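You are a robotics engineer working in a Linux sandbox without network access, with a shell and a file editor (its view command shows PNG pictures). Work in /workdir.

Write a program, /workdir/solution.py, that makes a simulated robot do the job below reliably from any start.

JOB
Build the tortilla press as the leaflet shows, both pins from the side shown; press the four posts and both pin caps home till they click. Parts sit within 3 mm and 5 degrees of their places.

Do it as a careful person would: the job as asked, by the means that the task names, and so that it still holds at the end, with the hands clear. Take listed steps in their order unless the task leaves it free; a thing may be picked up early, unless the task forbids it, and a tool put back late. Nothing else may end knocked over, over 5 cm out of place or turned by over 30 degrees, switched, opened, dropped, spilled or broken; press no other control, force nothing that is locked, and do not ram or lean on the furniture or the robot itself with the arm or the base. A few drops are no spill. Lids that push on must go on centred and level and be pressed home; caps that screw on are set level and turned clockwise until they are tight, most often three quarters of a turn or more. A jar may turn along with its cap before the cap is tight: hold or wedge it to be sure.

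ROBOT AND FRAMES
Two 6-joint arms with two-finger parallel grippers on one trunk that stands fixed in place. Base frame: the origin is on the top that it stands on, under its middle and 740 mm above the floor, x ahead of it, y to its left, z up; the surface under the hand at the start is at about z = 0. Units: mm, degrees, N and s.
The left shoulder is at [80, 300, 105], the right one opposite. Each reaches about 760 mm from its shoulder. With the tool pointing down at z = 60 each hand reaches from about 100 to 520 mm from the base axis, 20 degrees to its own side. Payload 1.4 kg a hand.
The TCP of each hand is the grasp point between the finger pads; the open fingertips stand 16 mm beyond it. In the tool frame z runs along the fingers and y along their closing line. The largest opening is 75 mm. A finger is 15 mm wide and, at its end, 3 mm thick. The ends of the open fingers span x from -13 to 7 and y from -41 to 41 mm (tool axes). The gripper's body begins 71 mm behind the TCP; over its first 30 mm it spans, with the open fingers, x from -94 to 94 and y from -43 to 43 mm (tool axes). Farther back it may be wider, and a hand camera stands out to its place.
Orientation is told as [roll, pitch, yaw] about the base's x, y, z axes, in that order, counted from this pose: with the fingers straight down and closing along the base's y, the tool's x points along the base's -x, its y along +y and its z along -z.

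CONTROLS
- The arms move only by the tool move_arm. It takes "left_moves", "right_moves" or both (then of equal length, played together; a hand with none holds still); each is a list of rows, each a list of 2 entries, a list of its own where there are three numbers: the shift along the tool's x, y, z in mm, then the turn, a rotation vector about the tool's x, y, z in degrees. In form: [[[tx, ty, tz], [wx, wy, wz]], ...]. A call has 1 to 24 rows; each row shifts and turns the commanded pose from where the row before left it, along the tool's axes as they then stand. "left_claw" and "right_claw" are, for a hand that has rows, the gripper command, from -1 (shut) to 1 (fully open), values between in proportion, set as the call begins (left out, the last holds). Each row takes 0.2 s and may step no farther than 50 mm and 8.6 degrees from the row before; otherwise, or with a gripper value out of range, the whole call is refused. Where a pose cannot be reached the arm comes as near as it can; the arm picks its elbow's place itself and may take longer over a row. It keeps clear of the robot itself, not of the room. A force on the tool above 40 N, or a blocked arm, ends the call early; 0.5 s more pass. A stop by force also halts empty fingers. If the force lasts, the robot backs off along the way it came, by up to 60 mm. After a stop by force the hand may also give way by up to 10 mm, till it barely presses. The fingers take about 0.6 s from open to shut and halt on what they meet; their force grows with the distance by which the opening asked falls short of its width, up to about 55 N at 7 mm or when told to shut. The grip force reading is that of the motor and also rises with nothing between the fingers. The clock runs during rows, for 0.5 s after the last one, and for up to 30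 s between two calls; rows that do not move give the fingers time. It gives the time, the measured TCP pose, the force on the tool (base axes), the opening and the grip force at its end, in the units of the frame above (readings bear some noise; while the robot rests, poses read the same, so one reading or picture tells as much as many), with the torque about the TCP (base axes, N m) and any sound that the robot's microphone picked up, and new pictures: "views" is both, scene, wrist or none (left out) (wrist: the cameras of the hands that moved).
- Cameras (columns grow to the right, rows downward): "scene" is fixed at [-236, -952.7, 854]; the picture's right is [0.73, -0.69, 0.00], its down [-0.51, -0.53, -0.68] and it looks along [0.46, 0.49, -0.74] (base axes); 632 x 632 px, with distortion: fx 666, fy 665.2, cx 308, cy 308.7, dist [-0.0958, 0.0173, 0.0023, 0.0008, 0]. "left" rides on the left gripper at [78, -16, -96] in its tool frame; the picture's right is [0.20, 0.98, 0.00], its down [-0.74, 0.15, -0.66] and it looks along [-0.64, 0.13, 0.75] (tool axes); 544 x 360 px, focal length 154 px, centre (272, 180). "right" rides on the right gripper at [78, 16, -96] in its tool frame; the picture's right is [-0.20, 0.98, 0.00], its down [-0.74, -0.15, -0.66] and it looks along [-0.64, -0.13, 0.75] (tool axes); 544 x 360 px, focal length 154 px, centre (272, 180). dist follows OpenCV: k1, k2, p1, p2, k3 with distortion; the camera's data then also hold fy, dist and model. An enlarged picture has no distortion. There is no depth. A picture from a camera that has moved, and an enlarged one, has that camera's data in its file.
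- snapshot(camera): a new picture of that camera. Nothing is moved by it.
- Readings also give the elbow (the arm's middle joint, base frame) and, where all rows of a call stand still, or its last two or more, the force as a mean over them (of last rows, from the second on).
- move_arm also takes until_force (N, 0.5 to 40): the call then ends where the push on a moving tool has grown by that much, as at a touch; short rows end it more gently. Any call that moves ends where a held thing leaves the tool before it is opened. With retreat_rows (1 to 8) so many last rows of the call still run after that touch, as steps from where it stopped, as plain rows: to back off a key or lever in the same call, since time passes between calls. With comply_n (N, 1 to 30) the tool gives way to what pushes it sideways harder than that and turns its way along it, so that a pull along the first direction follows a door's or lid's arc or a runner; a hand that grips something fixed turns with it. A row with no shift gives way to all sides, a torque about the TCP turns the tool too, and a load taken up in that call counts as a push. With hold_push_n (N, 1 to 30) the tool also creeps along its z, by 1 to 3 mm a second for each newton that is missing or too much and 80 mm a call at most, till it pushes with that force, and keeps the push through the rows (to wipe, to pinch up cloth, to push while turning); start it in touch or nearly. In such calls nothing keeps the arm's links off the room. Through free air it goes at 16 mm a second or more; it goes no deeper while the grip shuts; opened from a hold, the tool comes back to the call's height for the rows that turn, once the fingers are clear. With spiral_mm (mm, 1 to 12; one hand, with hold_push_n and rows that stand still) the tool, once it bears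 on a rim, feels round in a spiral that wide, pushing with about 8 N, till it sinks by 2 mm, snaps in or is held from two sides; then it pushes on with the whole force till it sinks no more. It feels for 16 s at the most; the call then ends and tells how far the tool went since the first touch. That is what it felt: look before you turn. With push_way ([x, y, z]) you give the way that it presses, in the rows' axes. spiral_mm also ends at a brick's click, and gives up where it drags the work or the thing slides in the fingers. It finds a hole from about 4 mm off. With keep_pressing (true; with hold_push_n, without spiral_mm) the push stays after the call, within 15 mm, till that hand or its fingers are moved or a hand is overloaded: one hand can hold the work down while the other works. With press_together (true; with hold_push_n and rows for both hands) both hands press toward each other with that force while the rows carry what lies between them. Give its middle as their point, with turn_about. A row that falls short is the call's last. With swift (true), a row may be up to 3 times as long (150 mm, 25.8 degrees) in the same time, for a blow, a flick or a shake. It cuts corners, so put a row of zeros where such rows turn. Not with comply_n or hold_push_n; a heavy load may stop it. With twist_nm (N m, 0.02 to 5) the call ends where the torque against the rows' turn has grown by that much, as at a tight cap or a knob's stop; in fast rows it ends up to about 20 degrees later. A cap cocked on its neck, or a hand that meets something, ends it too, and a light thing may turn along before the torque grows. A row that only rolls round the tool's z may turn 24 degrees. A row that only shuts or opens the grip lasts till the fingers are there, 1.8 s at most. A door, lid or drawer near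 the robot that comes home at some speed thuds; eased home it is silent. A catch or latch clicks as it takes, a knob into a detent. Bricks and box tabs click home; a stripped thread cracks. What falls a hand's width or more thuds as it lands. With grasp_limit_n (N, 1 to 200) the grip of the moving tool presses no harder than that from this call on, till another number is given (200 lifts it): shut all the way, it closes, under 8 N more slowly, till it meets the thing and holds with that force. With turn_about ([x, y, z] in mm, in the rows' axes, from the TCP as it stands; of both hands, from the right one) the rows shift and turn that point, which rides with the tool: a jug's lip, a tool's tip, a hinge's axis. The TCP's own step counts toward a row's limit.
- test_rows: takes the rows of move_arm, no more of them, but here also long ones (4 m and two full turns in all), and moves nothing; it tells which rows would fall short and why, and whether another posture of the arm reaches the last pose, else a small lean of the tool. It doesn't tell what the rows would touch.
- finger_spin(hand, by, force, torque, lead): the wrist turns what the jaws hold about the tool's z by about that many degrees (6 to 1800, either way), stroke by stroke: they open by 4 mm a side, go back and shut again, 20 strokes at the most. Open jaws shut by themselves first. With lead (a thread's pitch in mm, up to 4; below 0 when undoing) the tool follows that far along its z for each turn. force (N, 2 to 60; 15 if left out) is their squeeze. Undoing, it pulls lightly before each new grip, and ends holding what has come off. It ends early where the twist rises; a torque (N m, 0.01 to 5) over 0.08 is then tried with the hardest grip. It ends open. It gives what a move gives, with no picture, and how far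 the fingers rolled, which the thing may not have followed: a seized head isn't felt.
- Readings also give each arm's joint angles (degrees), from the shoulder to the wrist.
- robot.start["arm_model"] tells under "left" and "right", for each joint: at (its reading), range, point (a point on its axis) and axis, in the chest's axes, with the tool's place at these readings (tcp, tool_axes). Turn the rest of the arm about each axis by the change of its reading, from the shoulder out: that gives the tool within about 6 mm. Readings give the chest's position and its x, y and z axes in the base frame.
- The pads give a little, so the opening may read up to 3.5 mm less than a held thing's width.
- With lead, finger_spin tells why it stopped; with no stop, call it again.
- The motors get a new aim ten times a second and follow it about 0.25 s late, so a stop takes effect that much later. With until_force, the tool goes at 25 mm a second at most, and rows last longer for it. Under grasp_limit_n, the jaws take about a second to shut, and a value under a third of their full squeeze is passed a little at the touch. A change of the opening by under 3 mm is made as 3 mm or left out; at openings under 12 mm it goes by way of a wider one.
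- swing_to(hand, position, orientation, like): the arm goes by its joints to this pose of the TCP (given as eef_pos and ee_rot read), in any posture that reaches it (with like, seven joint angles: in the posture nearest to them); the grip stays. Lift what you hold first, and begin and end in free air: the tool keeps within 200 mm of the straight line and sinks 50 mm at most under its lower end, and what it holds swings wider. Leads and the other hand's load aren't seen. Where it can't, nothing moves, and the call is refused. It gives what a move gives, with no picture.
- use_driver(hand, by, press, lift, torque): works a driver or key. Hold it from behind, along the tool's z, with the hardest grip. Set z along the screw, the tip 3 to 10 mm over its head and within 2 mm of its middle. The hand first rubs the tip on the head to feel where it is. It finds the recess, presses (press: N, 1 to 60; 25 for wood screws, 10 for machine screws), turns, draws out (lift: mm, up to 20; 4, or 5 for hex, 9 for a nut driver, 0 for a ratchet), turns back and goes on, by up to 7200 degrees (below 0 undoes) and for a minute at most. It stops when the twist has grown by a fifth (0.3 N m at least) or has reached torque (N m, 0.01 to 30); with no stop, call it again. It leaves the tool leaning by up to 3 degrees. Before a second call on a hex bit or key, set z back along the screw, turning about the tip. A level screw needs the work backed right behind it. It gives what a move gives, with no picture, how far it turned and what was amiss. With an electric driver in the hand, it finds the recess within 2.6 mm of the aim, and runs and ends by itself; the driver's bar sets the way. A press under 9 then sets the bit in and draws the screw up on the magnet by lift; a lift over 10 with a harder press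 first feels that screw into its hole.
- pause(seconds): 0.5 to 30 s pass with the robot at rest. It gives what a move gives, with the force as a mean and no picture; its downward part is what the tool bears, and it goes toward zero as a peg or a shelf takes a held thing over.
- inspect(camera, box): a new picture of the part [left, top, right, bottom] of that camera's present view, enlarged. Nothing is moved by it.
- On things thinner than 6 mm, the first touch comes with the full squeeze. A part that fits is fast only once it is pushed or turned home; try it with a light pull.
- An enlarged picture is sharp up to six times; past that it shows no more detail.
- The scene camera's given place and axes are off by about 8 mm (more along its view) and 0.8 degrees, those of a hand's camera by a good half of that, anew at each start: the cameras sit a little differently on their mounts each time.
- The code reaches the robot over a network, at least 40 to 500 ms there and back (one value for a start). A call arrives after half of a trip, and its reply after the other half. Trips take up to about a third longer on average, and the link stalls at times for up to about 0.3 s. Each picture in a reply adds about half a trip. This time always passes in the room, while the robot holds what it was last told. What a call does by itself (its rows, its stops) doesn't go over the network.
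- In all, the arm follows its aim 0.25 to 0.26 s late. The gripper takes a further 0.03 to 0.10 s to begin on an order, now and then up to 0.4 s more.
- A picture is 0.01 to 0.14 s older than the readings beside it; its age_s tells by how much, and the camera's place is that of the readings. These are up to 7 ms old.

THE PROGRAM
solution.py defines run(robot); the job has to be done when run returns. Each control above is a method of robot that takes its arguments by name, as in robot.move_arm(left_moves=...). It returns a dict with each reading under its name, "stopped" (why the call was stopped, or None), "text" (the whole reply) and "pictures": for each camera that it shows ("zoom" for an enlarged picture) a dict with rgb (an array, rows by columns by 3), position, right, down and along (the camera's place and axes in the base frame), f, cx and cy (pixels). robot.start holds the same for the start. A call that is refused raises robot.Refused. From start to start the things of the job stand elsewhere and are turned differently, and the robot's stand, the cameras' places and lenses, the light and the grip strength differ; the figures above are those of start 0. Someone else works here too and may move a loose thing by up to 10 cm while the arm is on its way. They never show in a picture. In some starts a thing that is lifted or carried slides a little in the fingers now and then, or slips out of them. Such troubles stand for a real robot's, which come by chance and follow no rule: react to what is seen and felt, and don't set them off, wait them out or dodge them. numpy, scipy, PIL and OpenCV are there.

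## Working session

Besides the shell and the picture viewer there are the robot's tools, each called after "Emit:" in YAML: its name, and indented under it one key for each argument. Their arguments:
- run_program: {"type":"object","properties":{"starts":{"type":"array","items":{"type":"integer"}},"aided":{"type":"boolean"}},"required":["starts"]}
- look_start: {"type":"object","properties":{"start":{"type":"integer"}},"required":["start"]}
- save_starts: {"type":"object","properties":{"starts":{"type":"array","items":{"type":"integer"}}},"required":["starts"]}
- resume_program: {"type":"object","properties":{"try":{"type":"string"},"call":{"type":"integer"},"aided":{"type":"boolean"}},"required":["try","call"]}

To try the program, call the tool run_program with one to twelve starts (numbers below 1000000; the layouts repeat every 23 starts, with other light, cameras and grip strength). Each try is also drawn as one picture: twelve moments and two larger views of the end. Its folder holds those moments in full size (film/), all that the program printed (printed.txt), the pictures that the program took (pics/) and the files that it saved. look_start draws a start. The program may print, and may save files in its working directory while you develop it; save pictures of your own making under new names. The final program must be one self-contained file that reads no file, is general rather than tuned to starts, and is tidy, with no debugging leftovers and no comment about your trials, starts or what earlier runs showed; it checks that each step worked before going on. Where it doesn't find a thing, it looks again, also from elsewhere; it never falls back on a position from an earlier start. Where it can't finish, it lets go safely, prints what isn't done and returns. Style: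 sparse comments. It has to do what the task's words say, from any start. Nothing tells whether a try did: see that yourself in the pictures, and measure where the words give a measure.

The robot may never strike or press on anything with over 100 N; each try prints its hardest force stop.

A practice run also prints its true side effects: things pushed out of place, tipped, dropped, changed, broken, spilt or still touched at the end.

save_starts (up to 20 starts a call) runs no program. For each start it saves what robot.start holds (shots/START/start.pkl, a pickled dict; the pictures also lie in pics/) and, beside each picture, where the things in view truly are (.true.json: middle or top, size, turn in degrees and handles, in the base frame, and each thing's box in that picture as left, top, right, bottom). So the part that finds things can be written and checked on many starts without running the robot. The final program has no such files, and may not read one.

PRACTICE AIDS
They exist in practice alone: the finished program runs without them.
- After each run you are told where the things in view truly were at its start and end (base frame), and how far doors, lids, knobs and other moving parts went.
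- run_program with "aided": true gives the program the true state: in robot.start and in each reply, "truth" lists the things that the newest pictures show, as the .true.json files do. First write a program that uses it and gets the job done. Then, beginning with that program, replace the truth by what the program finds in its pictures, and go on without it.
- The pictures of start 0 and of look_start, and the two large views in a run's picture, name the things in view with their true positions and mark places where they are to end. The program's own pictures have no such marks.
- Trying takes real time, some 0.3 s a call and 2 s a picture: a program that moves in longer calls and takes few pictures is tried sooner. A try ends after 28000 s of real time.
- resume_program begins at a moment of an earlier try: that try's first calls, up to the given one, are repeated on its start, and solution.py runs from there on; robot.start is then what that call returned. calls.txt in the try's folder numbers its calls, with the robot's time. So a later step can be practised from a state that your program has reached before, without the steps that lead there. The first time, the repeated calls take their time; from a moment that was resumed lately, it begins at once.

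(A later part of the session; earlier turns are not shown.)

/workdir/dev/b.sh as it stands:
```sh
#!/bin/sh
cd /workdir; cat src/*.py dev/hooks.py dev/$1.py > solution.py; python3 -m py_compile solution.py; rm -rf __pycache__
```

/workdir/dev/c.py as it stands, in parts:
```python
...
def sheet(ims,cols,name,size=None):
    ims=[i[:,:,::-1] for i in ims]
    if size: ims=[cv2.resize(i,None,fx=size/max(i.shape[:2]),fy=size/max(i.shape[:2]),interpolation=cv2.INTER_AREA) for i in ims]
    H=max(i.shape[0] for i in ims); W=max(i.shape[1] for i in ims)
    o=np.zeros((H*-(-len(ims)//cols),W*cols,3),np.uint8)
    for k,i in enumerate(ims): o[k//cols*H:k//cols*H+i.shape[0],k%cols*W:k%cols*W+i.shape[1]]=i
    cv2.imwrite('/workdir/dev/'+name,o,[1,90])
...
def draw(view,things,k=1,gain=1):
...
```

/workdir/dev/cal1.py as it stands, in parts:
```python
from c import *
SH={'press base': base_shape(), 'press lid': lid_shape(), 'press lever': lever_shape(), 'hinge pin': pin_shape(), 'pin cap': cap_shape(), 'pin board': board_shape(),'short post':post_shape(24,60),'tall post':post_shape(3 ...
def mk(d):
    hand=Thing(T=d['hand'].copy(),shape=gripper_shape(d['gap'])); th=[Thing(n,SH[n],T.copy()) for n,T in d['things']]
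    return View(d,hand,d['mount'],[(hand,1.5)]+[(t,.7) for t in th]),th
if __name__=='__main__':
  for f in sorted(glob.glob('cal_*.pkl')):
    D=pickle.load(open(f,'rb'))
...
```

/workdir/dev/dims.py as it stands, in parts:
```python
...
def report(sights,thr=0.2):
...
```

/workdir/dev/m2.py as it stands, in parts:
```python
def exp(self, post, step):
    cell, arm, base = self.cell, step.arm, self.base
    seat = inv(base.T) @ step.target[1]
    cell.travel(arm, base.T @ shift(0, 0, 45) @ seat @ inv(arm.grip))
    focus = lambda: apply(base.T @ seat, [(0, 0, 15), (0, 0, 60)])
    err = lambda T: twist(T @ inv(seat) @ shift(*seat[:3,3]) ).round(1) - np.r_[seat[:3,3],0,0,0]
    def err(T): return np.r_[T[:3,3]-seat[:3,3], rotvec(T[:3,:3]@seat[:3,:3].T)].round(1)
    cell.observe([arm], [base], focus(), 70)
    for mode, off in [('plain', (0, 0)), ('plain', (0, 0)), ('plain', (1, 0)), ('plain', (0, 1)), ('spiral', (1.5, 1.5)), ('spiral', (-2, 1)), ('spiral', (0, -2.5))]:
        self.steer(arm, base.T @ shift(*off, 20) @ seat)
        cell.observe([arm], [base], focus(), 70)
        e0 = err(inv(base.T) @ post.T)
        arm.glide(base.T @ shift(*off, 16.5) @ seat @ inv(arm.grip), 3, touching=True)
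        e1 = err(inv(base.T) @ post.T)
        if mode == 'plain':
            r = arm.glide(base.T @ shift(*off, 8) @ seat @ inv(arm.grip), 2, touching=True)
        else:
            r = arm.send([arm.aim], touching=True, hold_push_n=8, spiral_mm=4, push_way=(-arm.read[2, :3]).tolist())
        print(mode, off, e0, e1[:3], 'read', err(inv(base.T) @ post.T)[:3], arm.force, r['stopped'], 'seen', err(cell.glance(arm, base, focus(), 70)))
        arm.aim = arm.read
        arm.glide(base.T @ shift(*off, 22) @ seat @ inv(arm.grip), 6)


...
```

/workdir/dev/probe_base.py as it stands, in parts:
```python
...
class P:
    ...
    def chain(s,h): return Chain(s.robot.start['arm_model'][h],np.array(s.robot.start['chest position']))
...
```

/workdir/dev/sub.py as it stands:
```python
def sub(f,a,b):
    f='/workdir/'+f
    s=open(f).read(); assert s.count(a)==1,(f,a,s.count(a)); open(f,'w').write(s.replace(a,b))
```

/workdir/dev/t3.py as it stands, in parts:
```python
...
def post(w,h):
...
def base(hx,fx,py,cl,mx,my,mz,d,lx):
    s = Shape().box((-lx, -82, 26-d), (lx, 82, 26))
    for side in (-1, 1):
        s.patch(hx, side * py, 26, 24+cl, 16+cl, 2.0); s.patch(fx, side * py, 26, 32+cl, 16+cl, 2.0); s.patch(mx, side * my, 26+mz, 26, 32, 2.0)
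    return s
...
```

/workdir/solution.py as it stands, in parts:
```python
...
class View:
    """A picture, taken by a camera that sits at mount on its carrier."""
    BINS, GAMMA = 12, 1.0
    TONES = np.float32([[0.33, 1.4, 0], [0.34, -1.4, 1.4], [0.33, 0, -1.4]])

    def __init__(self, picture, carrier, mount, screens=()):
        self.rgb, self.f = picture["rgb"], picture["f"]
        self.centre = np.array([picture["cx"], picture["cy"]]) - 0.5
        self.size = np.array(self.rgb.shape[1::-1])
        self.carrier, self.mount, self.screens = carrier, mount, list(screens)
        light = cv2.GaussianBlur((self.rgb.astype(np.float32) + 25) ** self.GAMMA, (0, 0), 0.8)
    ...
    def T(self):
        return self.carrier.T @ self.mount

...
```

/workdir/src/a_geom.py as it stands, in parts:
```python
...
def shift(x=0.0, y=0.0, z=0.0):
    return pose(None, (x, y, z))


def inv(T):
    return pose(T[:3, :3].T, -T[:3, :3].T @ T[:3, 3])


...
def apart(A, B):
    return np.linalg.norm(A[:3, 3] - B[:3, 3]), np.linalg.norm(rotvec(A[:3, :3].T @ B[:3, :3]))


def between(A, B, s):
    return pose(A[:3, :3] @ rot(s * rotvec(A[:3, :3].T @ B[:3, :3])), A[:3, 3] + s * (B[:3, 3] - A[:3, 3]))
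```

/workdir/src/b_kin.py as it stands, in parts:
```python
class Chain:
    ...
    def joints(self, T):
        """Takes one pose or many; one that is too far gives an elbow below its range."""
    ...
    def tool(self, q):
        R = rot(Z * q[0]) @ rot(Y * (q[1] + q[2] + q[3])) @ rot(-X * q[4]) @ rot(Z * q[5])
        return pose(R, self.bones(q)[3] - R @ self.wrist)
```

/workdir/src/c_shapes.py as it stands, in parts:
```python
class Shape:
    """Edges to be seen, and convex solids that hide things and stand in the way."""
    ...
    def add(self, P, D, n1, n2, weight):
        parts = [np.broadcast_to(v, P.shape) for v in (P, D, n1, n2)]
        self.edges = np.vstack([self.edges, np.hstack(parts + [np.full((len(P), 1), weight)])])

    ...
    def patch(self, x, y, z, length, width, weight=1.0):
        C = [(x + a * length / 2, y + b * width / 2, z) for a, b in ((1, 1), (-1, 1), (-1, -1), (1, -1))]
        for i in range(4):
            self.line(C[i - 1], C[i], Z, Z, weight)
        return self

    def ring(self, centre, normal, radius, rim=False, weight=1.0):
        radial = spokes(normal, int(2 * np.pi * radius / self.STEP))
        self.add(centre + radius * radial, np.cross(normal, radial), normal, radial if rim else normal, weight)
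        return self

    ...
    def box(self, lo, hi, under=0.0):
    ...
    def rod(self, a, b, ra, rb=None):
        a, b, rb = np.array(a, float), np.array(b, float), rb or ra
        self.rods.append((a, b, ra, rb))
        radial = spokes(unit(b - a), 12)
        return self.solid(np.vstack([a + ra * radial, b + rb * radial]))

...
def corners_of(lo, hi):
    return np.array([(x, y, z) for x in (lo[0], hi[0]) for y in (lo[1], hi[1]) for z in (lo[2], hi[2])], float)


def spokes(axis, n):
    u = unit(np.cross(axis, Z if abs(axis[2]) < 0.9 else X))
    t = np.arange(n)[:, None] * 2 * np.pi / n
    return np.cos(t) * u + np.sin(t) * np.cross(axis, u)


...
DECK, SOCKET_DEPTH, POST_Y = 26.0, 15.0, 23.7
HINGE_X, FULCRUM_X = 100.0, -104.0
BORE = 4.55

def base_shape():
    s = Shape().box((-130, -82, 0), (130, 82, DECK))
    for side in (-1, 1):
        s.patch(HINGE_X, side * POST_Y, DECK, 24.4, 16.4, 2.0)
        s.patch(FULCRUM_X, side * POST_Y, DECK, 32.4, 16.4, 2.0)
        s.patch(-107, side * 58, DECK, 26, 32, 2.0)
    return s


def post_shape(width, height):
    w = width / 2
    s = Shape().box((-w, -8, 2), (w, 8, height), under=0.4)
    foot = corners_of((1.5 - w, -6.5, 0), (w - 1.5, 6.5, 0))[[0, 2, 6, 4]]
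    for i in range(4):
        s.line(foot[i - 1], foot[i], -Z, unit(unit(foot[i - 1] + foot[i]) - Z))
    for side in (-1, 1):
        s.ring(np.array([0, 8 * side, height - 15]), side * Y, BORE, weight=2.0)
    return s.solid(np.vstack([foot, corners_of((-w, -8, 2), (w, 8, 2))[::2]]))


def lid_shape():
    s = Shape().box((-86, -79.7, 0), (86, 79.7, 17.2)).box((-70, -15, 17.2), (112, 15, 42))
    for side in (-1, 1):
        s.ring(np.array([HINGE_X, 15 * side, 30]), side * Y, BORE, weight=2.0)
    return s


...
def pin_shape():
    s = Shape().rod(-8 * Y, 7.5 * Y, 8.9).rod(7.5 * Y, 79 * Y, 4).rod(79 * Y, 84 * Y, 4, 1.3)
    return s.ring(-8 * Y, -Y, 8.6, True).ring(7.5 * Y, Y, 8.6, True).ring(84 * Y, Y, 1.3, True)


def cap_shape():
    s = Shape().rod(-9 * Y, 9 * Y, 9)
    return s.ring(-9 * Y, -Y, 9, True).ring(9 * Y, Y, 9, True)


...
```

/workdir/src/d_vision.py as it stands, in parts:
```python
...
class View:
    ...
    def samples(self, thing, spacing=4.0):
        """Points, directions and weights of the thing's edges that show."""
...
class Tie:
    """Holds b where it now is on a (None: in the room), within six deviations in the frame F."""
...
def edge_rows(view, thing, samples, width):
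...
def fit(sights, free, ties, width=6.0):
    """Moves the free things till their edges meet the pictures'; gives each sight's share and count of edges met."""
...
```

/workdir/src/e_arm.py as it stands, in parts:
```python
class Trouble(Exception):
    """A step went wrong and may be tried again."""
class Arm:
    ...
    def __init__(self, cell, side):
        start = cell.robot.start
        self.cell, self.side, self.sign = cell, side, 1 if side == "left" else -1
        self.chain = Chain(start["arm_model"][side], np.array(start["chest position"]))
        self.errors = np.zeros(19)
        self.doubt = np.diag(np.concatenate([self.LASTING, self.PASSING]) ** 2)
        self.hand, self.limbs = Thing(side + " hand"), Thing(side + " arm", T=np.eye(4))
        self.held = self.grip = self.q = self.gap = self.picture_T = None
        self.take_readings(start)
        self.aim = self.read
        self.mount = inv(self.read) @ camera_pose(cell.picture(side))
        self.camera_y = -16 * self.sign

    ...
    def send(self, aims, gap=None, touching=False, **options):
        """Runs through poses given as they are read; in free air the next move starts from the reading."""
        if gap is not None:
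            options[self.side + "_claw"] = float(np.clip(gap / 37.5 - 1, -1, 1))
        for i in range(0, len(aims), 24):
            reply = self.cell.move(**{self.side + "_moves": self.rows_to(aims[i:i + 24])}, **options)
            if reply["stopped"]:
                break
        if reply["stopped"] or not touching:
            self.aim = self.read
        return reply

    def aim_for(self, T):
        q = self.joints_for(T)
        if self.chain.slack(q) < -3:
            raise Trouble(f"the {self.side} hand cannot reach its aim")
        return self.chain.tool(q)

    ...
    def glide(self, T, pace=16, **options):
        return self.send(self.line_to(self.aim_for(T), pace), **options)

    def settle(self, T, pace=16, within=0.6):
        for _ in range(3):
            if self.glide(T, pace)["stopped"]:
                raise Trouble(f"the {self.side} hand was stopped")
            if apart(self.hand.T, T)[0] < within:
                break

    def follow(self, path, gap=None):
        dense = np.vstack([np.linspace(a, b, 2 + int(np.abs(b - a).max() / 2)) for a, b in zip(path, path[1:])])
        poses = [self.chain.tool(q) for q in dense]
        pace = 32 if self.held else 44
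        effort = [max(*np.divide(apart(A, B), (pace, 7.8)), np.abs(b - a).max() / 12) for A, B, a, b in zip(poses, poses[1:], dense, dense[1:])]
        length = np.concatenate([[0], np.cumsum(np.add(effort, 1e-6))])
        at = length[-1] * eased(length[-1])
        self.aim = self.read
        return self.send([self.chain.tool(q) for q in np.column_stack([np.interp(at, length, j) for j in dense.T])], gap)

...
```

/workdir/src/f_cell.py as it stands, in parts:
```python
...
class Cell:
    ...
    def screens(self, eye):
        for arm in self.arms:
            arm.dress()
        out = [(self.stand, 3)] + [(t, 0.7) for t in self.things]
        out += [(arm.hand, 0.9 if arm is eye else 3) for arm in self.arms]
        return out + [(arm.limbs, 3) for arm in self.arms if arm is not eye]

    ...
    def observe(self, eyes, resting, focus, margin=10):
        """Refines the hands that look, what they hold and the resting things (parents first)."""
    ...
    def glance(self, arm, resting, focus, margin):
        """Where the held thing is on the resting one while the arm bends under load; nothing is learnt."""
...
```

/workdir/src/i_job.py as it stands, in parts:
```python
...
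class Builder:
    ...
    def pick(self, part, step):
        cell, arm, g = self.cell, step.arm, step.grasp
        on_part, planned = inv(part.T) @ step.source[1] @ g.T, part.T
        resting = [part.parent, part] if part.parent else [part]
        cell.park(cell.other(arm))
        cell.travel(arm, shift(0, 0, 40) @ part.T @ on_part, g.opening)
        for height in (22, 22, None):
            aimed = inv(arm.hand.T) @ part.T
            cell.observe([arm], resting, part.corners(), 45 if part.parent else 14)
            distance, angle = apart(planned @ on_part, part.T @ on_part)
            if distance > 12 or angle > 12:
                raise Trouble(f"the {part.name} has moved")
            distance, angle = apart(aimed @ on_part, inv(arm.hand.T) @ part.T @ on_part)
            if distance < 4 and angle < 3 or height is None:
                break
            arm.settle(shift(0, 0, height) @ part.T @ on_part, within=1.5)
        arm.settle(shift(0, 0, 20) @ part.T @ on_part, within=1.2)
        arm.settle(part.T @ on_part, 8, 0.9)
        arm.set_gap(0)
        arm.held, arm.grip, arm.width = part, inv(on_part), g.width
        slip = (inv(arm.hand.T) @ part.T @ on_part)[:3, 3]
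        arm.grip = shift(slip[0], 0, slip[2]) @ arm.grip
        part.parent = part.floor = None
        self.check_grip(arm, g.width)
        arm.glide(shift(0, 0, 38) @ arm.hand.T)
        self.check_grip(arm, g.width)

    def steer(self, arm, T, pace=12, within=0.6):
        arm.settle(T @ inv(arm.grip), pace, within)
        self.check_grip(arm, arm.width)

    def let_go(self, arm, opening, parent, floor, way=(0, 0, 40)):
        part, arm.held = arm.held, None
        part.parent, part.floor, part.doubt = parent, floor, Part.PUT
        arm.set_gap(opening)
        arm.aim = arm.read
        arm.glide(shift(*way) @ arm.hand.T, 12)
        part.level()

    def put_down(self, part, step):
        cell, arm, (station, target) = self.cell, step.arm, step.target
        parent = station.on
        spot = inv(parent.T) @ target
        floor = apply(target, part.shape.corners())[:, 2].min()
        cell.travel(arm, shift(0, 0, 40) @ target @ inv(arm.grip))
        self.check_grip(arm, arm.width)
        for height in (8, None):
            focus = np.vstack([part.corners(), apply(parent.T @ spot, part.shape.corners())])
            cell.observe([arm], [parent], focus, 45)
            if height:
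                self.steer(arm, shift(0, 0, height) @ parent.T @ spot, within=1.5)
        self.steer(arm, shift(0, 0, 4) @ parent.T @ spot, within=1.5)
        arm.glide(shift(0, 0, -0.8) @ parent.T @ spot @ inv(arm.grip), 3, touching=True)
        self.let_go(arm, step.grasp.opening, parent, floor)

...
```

```bash
cd /workdir/dev; sed -i 's/BINS, GAMMA = 12, 1.0/BINS, GAMMA = 12, 1.8/' ../src/d_vision.py; python3 - <<'EOF'
import json
S={}
for c in ['scene','left','right']:
    for t in json.load(open(f'/workdir/shots/4/pics/000_{c}.true.json'))['things']: S[t['name']]=(t['size'],t['foot_top_z'])
print(S)
EOF
cat > cal2.py <<'EOF'
from cal1 import *
import dims
D=[d for f in sorted(glob.glob('cal_*.pkl')) for d in pickle.load(open(f,'rb'))]
for name in ['press base','press lid','press lever','short post','tall post']:
    S=[];rings=[]
    for i in range(0,len(D),3):
        if D[i]['things'][0][0]!=name: continue
        VS=[mk(d) for d in D[i:i+3]]; t=VS[0][1][0]
        for v,_ in VS: v.screens=v.screens[:1]
        sg=[(v,t) for v,_ in VS]
        fit(sg,[t],[Tie(None,t,t.T,(20,20,20,3,3,3))],3.0); S+=sg
        for v,_ in sg[:2]:
            s=v.samples(t,3); m=(np.abs(s[1]).max(1)<.9999)&(s[2]>1.5)
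            if m.sum()>12:
                s=[a[m] for a in s]; r,terms,tr,miss=edge_rows(v,t,s,2.0); J=terms[0][1]
                c=s[0].mean(0); rad=np.cross(s[1],Y); rad*=np.sign(((s[0]-c)*rad).sum(1))[:,None]
                A=np.c_[J[:,0],J[:,2],(J[:,:3]*rad).sum(1)]; rings.append(np.linalg.lstsq(A,r,rcond=None)[0])
    print(name,len(S)); dims.report(S,0.12)
    if rings: print('  hole dx dz dr',np.median(rings,0).round(2).tolist(),np.std(rings,0).round(2).tolist(),len(rings))
EOF
python3 cal2.py
```

```text
{'press base': ([164.0, 260.0, 27.0], [0.0, 27.0]), 'press lid': ([160.0, 199.0, 42.0], [0.0, 42.0]), 'press lever': ([30.0, 261.0, 49.0], [0.0, 49.0]), 'hinge pin': ([18.0, 18.0, 92.0], [12.0, 32.0]), 'short post': ([16.0, 24.0, 60.0], [0.0, 16.0]), 'tall post': ([16.0, 32.0, 84.0], [0.0, 16.0]), 'pin cap': ([18.0, 18.0, 18.0], [6.0, 27.0]), 'pin board': ([124.0, 170.0, 22.0], [0.0, 22.0]), 'cactus jelly jar': ([56.0, 56.0, 82.0], [0.0, 82.0]), 'post rack': ([110.0, 130.0, 20.0], [0.0, 20.0]), 'tortilla press leaflet': ([420.0, 193.0, 265.0], [0.0, 265.0])}
press base 30
   ('*', -15.5, 26.0) [0.0, 0.24, -0.02] 848
   ('*', -31.9, 26.0) [0.0, -0.13, -0.09] 800
   ('*', -42.0, 26.0) [-0.0, 0.06, 0.21] 224
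   ('*', -74.0, 26.0) [0.0, 0.08, 0.39] 153
   ('*', -82.0, 26.0) [0.0, 0.33, 0.09] 880
   ('*', 15.5, 26.0) [-0.0, -0.28, -0.08] 837
   ('*', 31.9, 26.0) [0.0, 0.17, -0.04] 791
   ('*', 42.0, 26.0) [0.0, -0.11, 0.2] 342
   ('*', 74.0, 26.0) [-0.0, -0.14, 0.34] 145
   ('*', 82.0, 26.0) [-0.0, -0.29, -0.04] 857
   (-120.0, '*', 26.0) [-0.02, 0.0, 0.15] 467
   (-120.2, '*', 26.0) [-0.25, -0.0, -0.05] 505
   (-130.0, -82.0, '*') [-0.07, 0.4, 0.0] 49
   (-130.0, 82.0, '*') [-0.04, -0.3, 0.0] 45
   (-87.8, '*', 26.0) [0.25, 0.0, -0.14] 516
   (112.2, '*', 26.0) [0.26, 0.0, 0.09] 384
   (87.8, '*', 26.0) [-0.13, 0.0, 0.1] 425
press lid 21
   ('*', -79.7, 17.2) [-0.0, -0.08, -0.18] 499
   ('*', 79.7, 17.2) [-0.0, 0.09, -0.19] 645
   (-70.0, '*', 42.0) [0.04, -0.0, 0.55] 49
   (-70.0, 15.0, '*') [-0.24, -0.09, -0.0] 23
   (-86.0, '*', 17.2) [0.15, 0.0, 0.66] 196
   (112.0, -15.0, '*') [-0.25, 0.09, 0.0] 162
   (86.0, '*', 17.2) [0.14, 0.0, -0.08] 1478
   (86.0, -79.7, '*') [-1.2, 0.04, 0.0] 25
   (86.0, 79.7, '*') [-0.44, -0.61, 0.0] 27
  hole dx dz dr [-0.15, 0.13, 0.05] [0.04, 0.27, 0.1] 6
press lever 36
  hole dx dz dr [-0.14, 0.06, 0.24] [0.43, 0.24, 0.3] 4
short post 18
   ('*', 8.0, 2.0) [0.0, 0.64, 0.02] 366
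   (-10.5, '*', 0.0) [0.05, 0.0, -0.15] 37
   (-12.0, '*', 60.0) [0.17, 0.0, 0.1] 140
  hole dx dz dr [-0.02, 0.0, 0.06] [0.04, 0.06, 0.05] 12
tall post 18
   ('*', 6.5, 0.0) [0.0, 0.15, -0.0] 403
   ('*', 8.0, 2.0) [0.0, 0.85, -0.2] 453
   (-14.5, '*', 0.0) [-0.22, -0.0, -0.16] 50
   (-16.0, '*', 84.0) [0.16, -0.0, 0.02] 68
   (14.5, '*', 0.0) [0.27, 0.0, 0.06] 37
  hole dx dz dr [-0.04, 0.2, 0.1] [0.38, 0.55, 0.59] 12
```

```bash
cd /workdir/dev; python3 - <<'EOF'
from sub import sub
sub('src/c_shapes.py','''box((-130, -82, 0), (130, 82, DECK))''','''box((-130, -81.7, 0), (130, 81.7, DECK))''')
sub('src/c_shapes.py','24.4, 16.4','24.8, 16.8')
sub('src/c_shapes.py','32.4, 16.4','32.8, 16.8')
sub('src/c_shapes.py','s.patch(-107, side * 58, DECK, 26, 32, 2.0)','s.patch(-107, side * 58, DECK + 0.5, 26, 32, 2.0)')
sub('src/c_shapes.py','BORE = 4.55','BORE = 4.6')
sub('src/c_shapes.py','box((-w, -8, 2), (w, 8, height), under=0.4)','box((-w, -8, 1.5), (w, 8, height), under=0.4)')
sub('src/c_shapes.py','corners_of((-w, -8, 2), (w, 8, 2))','corners_of((-w, -8, 1.5), (w, 8, 1.5))')
sub('src/c_shapes.py','box((-86, -79.7, 0), (86, 79.7, 17.2)).box((-70, -15, 17.2), (112, 15, 42))','box((-86, -79.8, 0), (86, 79.8, 17)).box((-70, -15, 17), (112, 15, 42))')
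from cal1 import *
D=[d for f in sorted(glob.glob('cal_*.pkl')) for d in pickle.load(open(f,'rb'))]
ims=[]
for i in range(0,len(D),3):
    if D[i]['things'][0][0]=='pin board':
        v,th=mk(D[i]); ims.append(draw(v,th[1:]) if len(ims)%2 else v.rgb)
        v,th=mk(D[i+1]); ims.append(draw(v,th))
sheet(ims,3,'o.jpg')
EOF
```

```text
(no output)
```

View /workdir/dev/o.jpg

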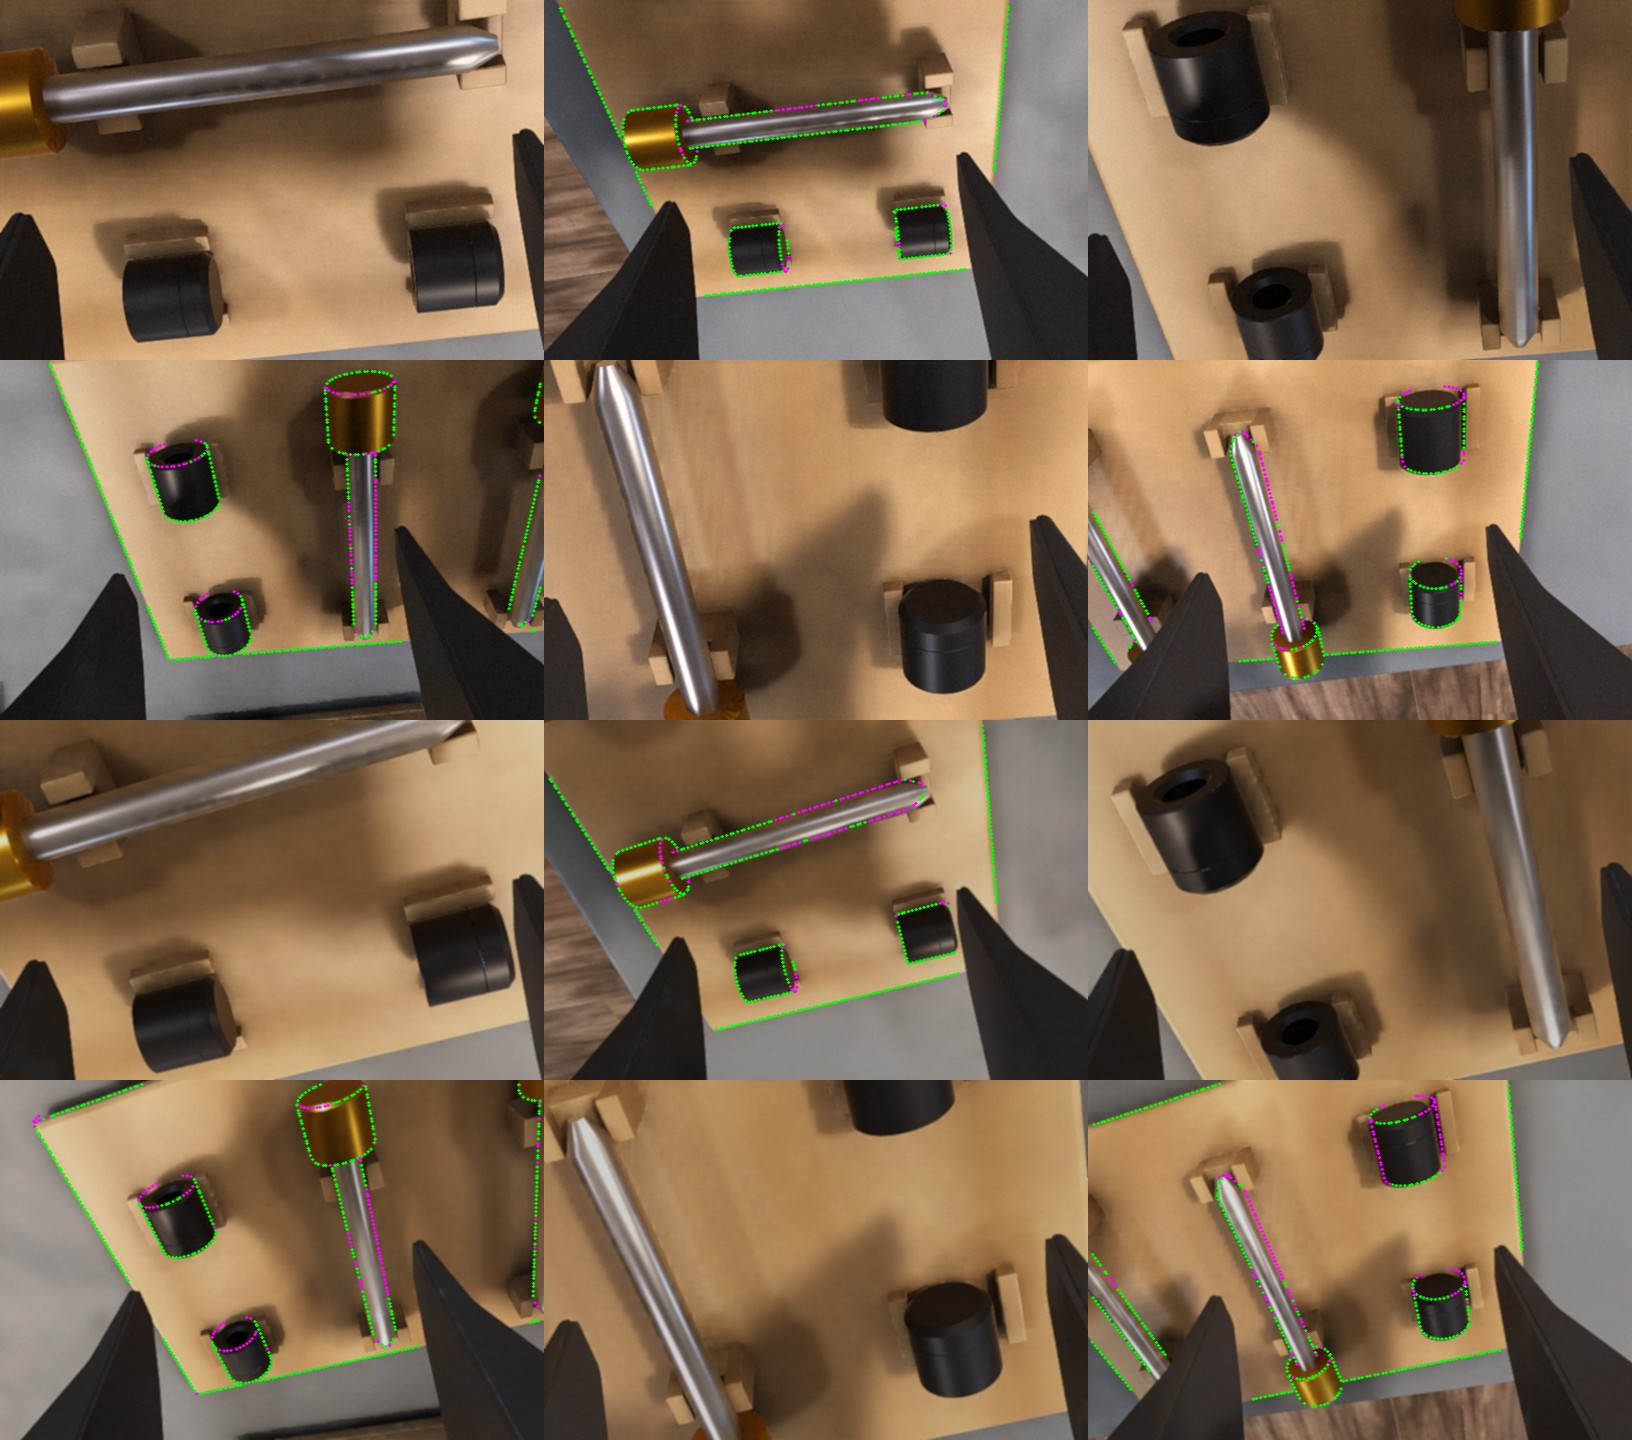

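```bash
cd /workdir/dev; cat > cal3.py <<'EOF'
from cal1 import *
def cap(R,yc,rc,y0,y1,rm):
    s = Shape().rod(y0 * Y, yc * Y, R).rod(yc * Y, y1 * Y, R, rc)
    s.ring(y0 * Y, -Y, R, True).ring(y1 * Y, Y, rc, True)
    radial = spokes(Y, 80)
    s.add(yc*Y + R * radial, np.cross(Y, radial), (radial+Y)/2**.5, radial, 1.0)
    return s.ring(y0*Y,-Y,rm,weight=.5)
def pin(R,h0,h1,r,tp,rt):
    s = Shape().rod(h0 * Y, h1 * Y, R).rod(h1 * Y, tp * Y, r).rod(tp * Y, 84 * Y, r, rt)
    return s.ring(h0 * Y, -Y, R, True).ring(h1 * Y, Y, R, True).ring(84 * Y, Y, rt, True)
sets=[]
for f in sorted(glob.glob('cal_*.pkl')):
    D=[d for d in pickle.load(open(f,'rb')) if d['things'][0][0]=='pin board']
    V=[mk(d) for d in D]; th=V[0][1]; board=th[0]; hands=[]
    for i in range(0,len(V),3):
        h=V[i][0].carrier; h.T=board.T@inv(V[i][1][0].T)@h.T; hands.append(h)
        for v,_ in V[i:i+3]: v.carrier=h; v.screens=[(h,1.5)]+[(t,.7) for t in th[1:]]
    views=[v for v,_ in V]
    fit([(v,board) for v in views],hands,[Tie(None,h,h.T,(9,9,9,2,2,2)) for h in hands],3.)
    for t in th[1:]:
        fit([(v,t) for v in views],[t],[Tie(None,t,t.T,(3,3,3,2,.1,3))],6.)
    sets.append((views,th,hands))
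def score(name,shape):
    tot=0;n=0
    for views,th,hands in sets:
        for t in th:
            if t.name==name:
                t.shape=shape
                sg=[(v,t) for i,v in enumerate(views) if i%3<2]
                fit(sg,[t],[Tie(None,t,t.T,(3,3,3,2,.1,3))],1.5)
                for v,_ in sg:
                    s=v.samples(t,3)
                    if len(s[0])>4:
                        _,_,tr,miss=edge_rows(v,t,s,.8); tot+=(tr*np.exp(-.5*(miss/.8)**2)*s[2]).sum(); n+=s[2].sum()
    return tot/n
for name,f,p in [('pin cap',cap,dict(R=9,yc=7,rc=7.3,y0=-9,y1=9,rm=5.5)),('hinge pin',pin,dict(R=8.9,h0=-8,h1=7.5,r=4,tp=79,rt=1.5))]:
    best=score(name,f(**p)); print(name,best)
    for step in (.6,.3,.15):
        for k in p:
            if k=='y0': continue
            for d in (step,-step):
                ok=False
                while True:
                    q=dict(p); q[k]=round(q[k]+d,2); s=score(name,f(**q))
                    if s<=best+.001: break
                    best,p,ok=s,q,True
                if ok: break
    print(p,score(name,f(**p)))
for views,th,hands in sets:
    for t in th[1:]: r=inv(th[0].T)@t.T; print(t.name,r[:3,3],r[:3,1].round(3).tolist())
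sheet([draw(v,th[1:]) for views,th,_ in sets for v in views[::3]],3,'o.jpg')
EOF
time python3 cal3.py
```

```text
pin cap 0.5979787453611894
{'R': 8.85, 'yc': 7.6, 'rc': 7.45, 'y0': -9, 'y1': 9, 'rm': 5.35} 0.6711828646600827
hinge pin 0.5134111770355394
{'R': 8.9, 'h0': -8.6, 'h1': 6.9, 'r': 4, 'tp': 79, 'rt': 1.5} 0.512718305052008
hinge pin [-54.5 -41.5  23.3] [-0.002, 1.0, -0.001]
hinge pin [  0.3 -41.3  22.4] [0.002, 1.0, -0.0]
pin cap [53.6 35.2 17.7] [0.007, 1.0, 0.003]
pin cap [ 53.5 -25.1  17.7] [-0.003, 1.0, 0.006]
hinge pin [-55.5 -39.7  20.8] [-0.004, 1.0, -0.004]
hinge pin [  0.3 -41.3  22.6] [0.001, 1.0, 0.002]
pin cap [53.3 35.1 18.1] [0.004, 1.0, 0.007]
pin cap [ 53.2 -24.8  18.2] [-0.002, 1.0, 0.005]
real	0m13.051s
user	0m13.031s
sys	0m0.216s
```

View /workdir/dev/o.jpg

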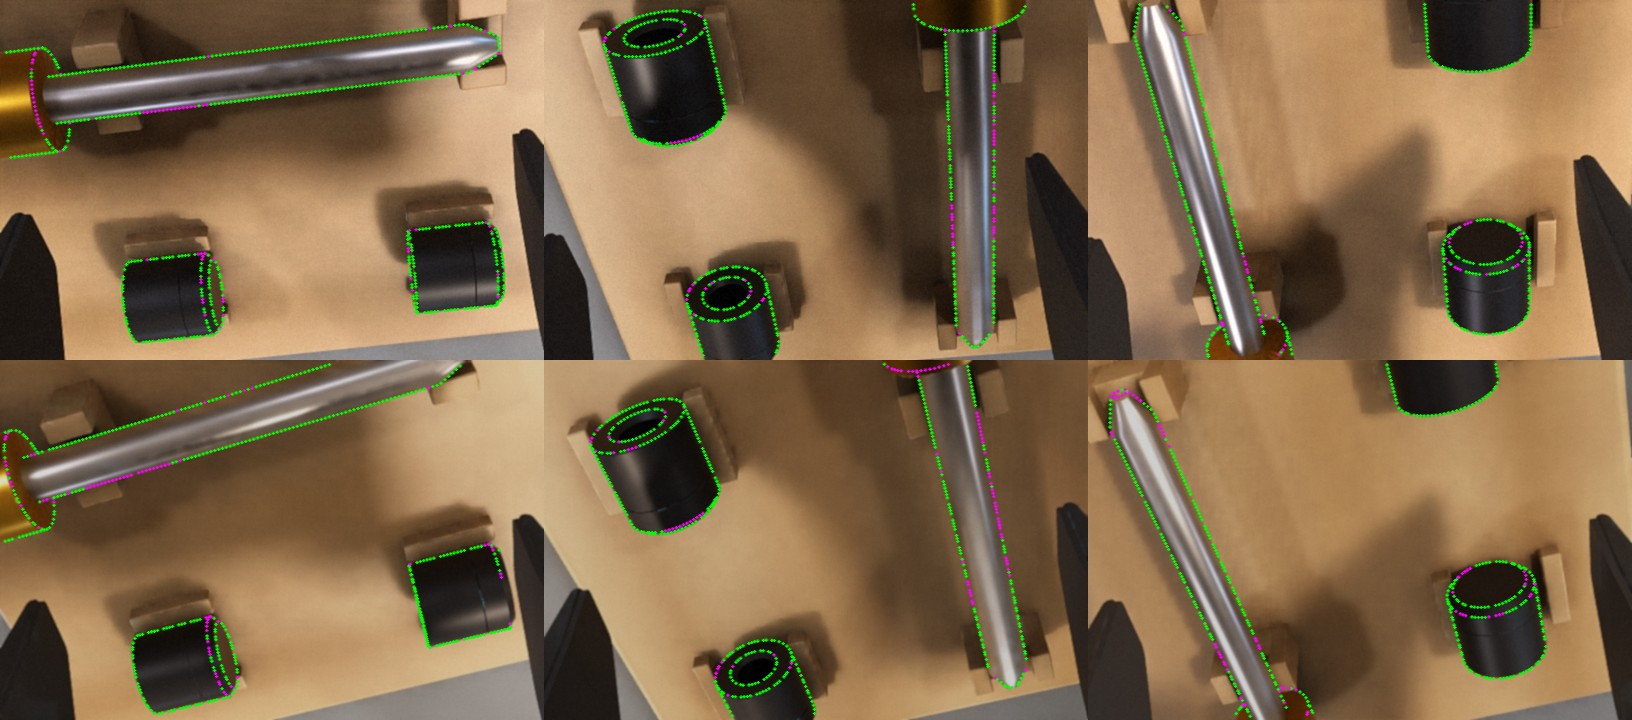

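```bash
cd /workdir/dev; python3 - <<'EOF'
from sub import sub
sub('src/c_shapes.py','''    s = Shape().rod(-8 * Y, 7.5 * Y, 8.9).rod(7.5 * Y, 79 * Y, 4).rod(79 * Y, 84 * Y, 4, 1.3)
    return s.ring(-8 * Y, -Y, 8.6, True).ring(7.5 * Y, Y, 8.6, True).ring(84 * Y, Y, 1.3, True)''','''    s = Shape().rod(-8 * Y, 7.6 * Y, 8.9).rod(7.6 * Y, 79 * Y, 4).rod(79 * Y, 84 * Y, 4, 1.5)
    return s.ring(-8 * Y, -Y, 8.8, True).ring(7.6 * Y, Y, 8.8, True).ring(84 * Y, Y, 1.5, True)''')
sub('src/c_shapes.py','''    s = Shape().rod(-9 * Y, 9 * Y, 9)
    return s.ring(-9 * Y, -Y, 9, True).ring(9 * Y, Y, 9, True)''','''    s, radial = Shape().rod(-9 * Y, 7.6 * Y, 8.85).rod(7.6 * Y, 9 * Y, 8.85, 7.45), spokes(Y, 80)
    s.add(7.6 * Y + 8.85 * radial, np.cross(Y, radial), (radial + Y) / 2 ** 0.5, radial, 0.7)
    return s.ring(-9 * Y, -Y, 8.85, True).ring(9 * Y, Y, 7.45, True).ring(-9 * Y, -Y, 5.35, weight=0.5)''')
sub('src/e_arm.py','''        """Runs through poses given as they are read; in free air the next move starts from the reading."""''','''        """Runs through poses given as they are read."""''')
sub('src/e_arm.py','''        if reply["stopped"] or not touching:
            self.aim = self.read
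        return reply
''','''        self.keep_track(reply, touching)
        return reply

    def keep_track(self, reply, touching):
        """The commanded pose is not told; in free air the readings scatter about it."""
        distance, angle = apart(self.aim, self.read)
        if reply["stopped"] or "out of reach" in reply["text"] or not touching and (distance > 3.5 or angle > 1.5):
            self.aim = self.read
        elif not touching:
            self.aim = between(self.aim, self.read, 0.2)
''')
sub('src/e_arm.py','''    def settle(self, T, pace=16, within=0.6):
        for _ in range(3):
            if self.glide(T, pace)["stopped"]:
                raise Trouble(f"the {self.side} hand was stopped")
            if apart(self.hand.T, T)[0] < within:
                break
''','''    def settle(self, T, pace=16, within=2.5):
        for _ in range(3):
            if self.glide(T, pace)["stopped"]:
                raise Trouble(f"the {self.side} hand was stopped")
            if apart(self.hand.T, T)[0] < within:
                return
        if apart(self.hand.T, T)[0] > 5:
            raise Trouble(f"the {self.side} hand does not get to its aim")

    def wiggle(self, start, way, sides, rows, period=6):
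        """Goes a way from a pose, circling by two sideways offsets that fade at the end."""
        k = np.arange(1, rows + 1)
        size, turn = np.minimum(1, np.minimum(k / 2, (rows - k) / 3)), 2 * np.pi * k / period
        offsets = np.outer(k / rows, way) + np.outer(size * np.sin(turn), sides[0]) + np.outer(size * np.cos(turn), sides[1])
        return self.send([self.aim_for(shift(*d) @ start) for d in offsets], touching=True)
''')
sub('src/e_arm.py','''        self.aim = self.read
        return self.send([self.chain.tool(q) for q in np.column_stack''','''        return self.send([self.chain.tool(q) for q in np.column_stack''')
sub('src/e_arm.py','''    def follow(self, path, gap=None):
''','''    def follow(self, path, gap=None):
        path = [self.chain.joints(self.aim), *path[1:]]
''')
sub('src/i_job.py','''                break
            arm.settle(shift(0, 0, height) @ part.T @ on_part, within=1.5)
        arm.settle(shift(0, 0, 20) @ part.T @ on_part, within=1.2)
        arm.settle(part.T @ on_part, 8, 0.9)
''','''                break
            arm.settle(shift(0, 0, height) @ part.T @ on_part)
        arm.settle(shift(0, 0, 18) @ part.T @ on_part)
        arm.settle(part.T @ on_part, 8, 2)
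''')
sub('src/i_job.py','pace=12, within=0.6','pace=12, within=2.5')
sub('src/i_job.py','''        arm.aim = arm.read
        arm.glide(shift(*way)''','''        arm.glide(shift(*way)''')
sub('src/i_job.py','shift(0, 0, height) @ parent.T @ spot, within=1.5)','shift(0, 0, height) @ parent.T @ spot)')
sub('src/i_job.py','''        self.steer(arm, shift(0, 0, 4) @ parent.T @ spot, within=1.5)
''','')
EOF
python3 - <<'EOF'
s=open('m2.py').read()
a=s.index("    for mode, off in"); b=s.index("\n\ndef run")
s=s[:a]+'''    for rad, off in [(0, (0, 0)), (0, (0, 0)), (0, (0, 0)), (2, (0, 0)), (2, (2, 0)), (2, (0, 2)), (2, (-2, -2)), (2, (2, -2)), (3, (-2, 2)), (3, (0, -3)), (3, (3, 0))]:
        self.steer(arm, base.T @ shift(*off, 20) @ seat)
        cell.observe([arm], [base], focus(), 70)
        e0 = err(inv(base.T) @ post.T)
        r = arm.wiggle(base.T @ shift(*off, 17) @ seat @ inv(arm.grip), -10 * Z, (rad * X, rad * Y), 18 if rad else 6)
        print(rad, off, e0, 'read', err(inv(base.T) @ post.T)[:3], arm.force, r['stopped'], 'seen', err(cell.glance(arm, base, focus(), 70)))
        arm.glide(shift(0, 0, 22) @ arm.hand.T, 6)
'''+s[b:]
open('m2.py','w').write(s)
EOF
./b.sh m2
```

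```text
(no output)
```

Emit:
run_program:
  starts: [13]
  aided: true

```text
start 13: the program ran to its end; ended at 182 s after 104 calls; force stops 0; side effects: tp ear0 is still touched; picture: runs/015_start13/film.png
truly, at the start (base frame, mm): press base middle [340.0, 70.0, 14.0], turned -90.0 degrees; press lid middle [290.0, 314.0, 21.0], turned -2.0 degrees; press lever middle [425.0, 349.0, 25.0], turned 2.0 degrees; hinge pin middle [186.0, -273.0, 22.0], turned 5.0 degrees; hinge pin middle [240.0, -268.0, 22.0], turned 5.0 degrees; short post middle [155.0, 196.0, 8.0], turned -51.0 degrees; short post middle [126.0, -93.0, 8.0], turned 45.0 degrees; tall post middle [469.0, -247.0, 8.0], turned -49.0 degrees; tall post middle [139.0, 40.0, 8.0], turned -137.0 degrees; pin cap middle [290.0, -225.0, 17.0], turned -175.0 degrees; pin cap middle [295.0, -285.0, 17.0], turned -175.0 degrees; pin board middle [240.0, -265.0, 11.0], turned -85.0 degrees; cactus jelly jar middle [320.0, 495.0, 41.0], turned -90.0 degrees; post rack middle [255.0, -95.0, 10.0], turned -90.0 degrees; cactus jelly jar middle [210.0, 495.0, 41.0], turned -90.0 degrees; tortilla press leaflet middle [595.0, 33.0, 133.0], turned -89.0 degrees
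truly, at the end (base frame, mm): press base middle [340.0, 70.0, 14.0], turned -90.0 degrees; press lid middle [290.0, 314.0, 21.0], turned -2.0 degrees; press lever middle [425.0, 349.0, 25.0], turned 2.0 degrees; hinge pin middle [186.0, -273.0, 22.0], turned 5.0 degrees; hinge pin middle [240.0, -268.0, 22.0], turned 5.0 degrees; short post middle [445.0, 91.0, 75.0], turned 90.0 degrees; tall post middle [469.0, -247.0, 8.0], turned -49.0 degrees; tall post middle [139.0, 40.0, 8.0], turned -137.0 degrees; tortilla press leaflet middle [595.0, 33.0, 133.0], turned -89.0 degrees; post rack middle [255.0, -95.0, 10.0], turned -90.0 degrees; pin board middle [240.0, -265.0, 11.0], turned -85.0 degrees; cactus jelly jar middle [320.0, 495.0, 41.0], turned -90.0 degrees
0 (0, 0) [-0.2  0.  18.7 -0.6  0.4 -0.1] read [-0.7 -1.9 12.2] [3.2 0.9 8.9] None seen [-0.6 -2.  12.4 -1.4  0.3 -0.2]
0 (0, 0) [-1.4 -0.4 20.5 -0.2 -0.1 -0.4] read [-0.3  0.2  8. ] [ 1.8 -0.3  1.9] None seen [-0.3  0.4  7.7 -0.2  0.1  0. ]
0 (0, 0) [-1.2  0.4 20.7  0.1  0.3 -0.1] read [-0.7  0.9  8.5] [ 1.7 -0.4  1.6] None seen [-0.3  0.4  8.6 -0.5  0.   0. ]
2 (0, 0) [-0.8  2.1 21.   0.6  0.2  0. ] read [-0.1  1.7  8.1] [ 3.  -1.1  0.3] None seen [-0.3  0.4  8.  -0.3 -0.1  0.1]
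2 (2, 0) [ 1.  -0.  21.9  0.1 -0.4  0. ] read [ 0.8 -1.2 11.2] [3.2 0.1 8. ] None seen [ 1.2 -1.9 11.8 -0.6  0.   0.1]
2 (0, 2) [-2.2  0.5 18.5  0.5  0.4 -0. ] read [ 1.   1.3 10.6] [-3.4  1.3  4.5] None seen [ 2.5  2.8 12.  -0.4 -0.6  0.3]
2 (-2, -2) [-1.9  0.8 21.6  0.7 -0.1 -0.1] read [-2.5 -2.6 11.2] [-4.   2.3  5.7] None seen [-2.2 -2.9 11.8 -0.5 -0.1 -0.1]
2 (2, -2) [ 1.7 -3.8 21.3 -0.  -0.5  0. ] read [ 0.8 -4.7 11.2] [2.4 0.  8.2] None seen [ 1.7 -3.1 11.8 -0.3  0.1  0.3]
3 (-2, 2) [-4.2  0.6 18.9  0.5  0.6  0.2] read [0.4 0.4 7.8] [-4.2  0.8 -2. ] None seen [ 0.9  0.3  8.7 -0.7 -0.7  0.1]
3 (0, -3) [ 1.1 -1.7 22.6  0.3 -0.3 -0.2] read [ 0.7 -4.  11.3] [-5.   3.1  2.9] None seen [ 1.  -5.2 11.9 -1.3 -0.4  0.5]
3 (3, 0) [ 2.1 -3.4 21.  -0.7  0.3  0.3] read [ 5.  -1.4 10.9] [-3.4  0.6  3.7] None seen [ 5.3 -0.9 11.8  0.2 -0.8  0.4]
```

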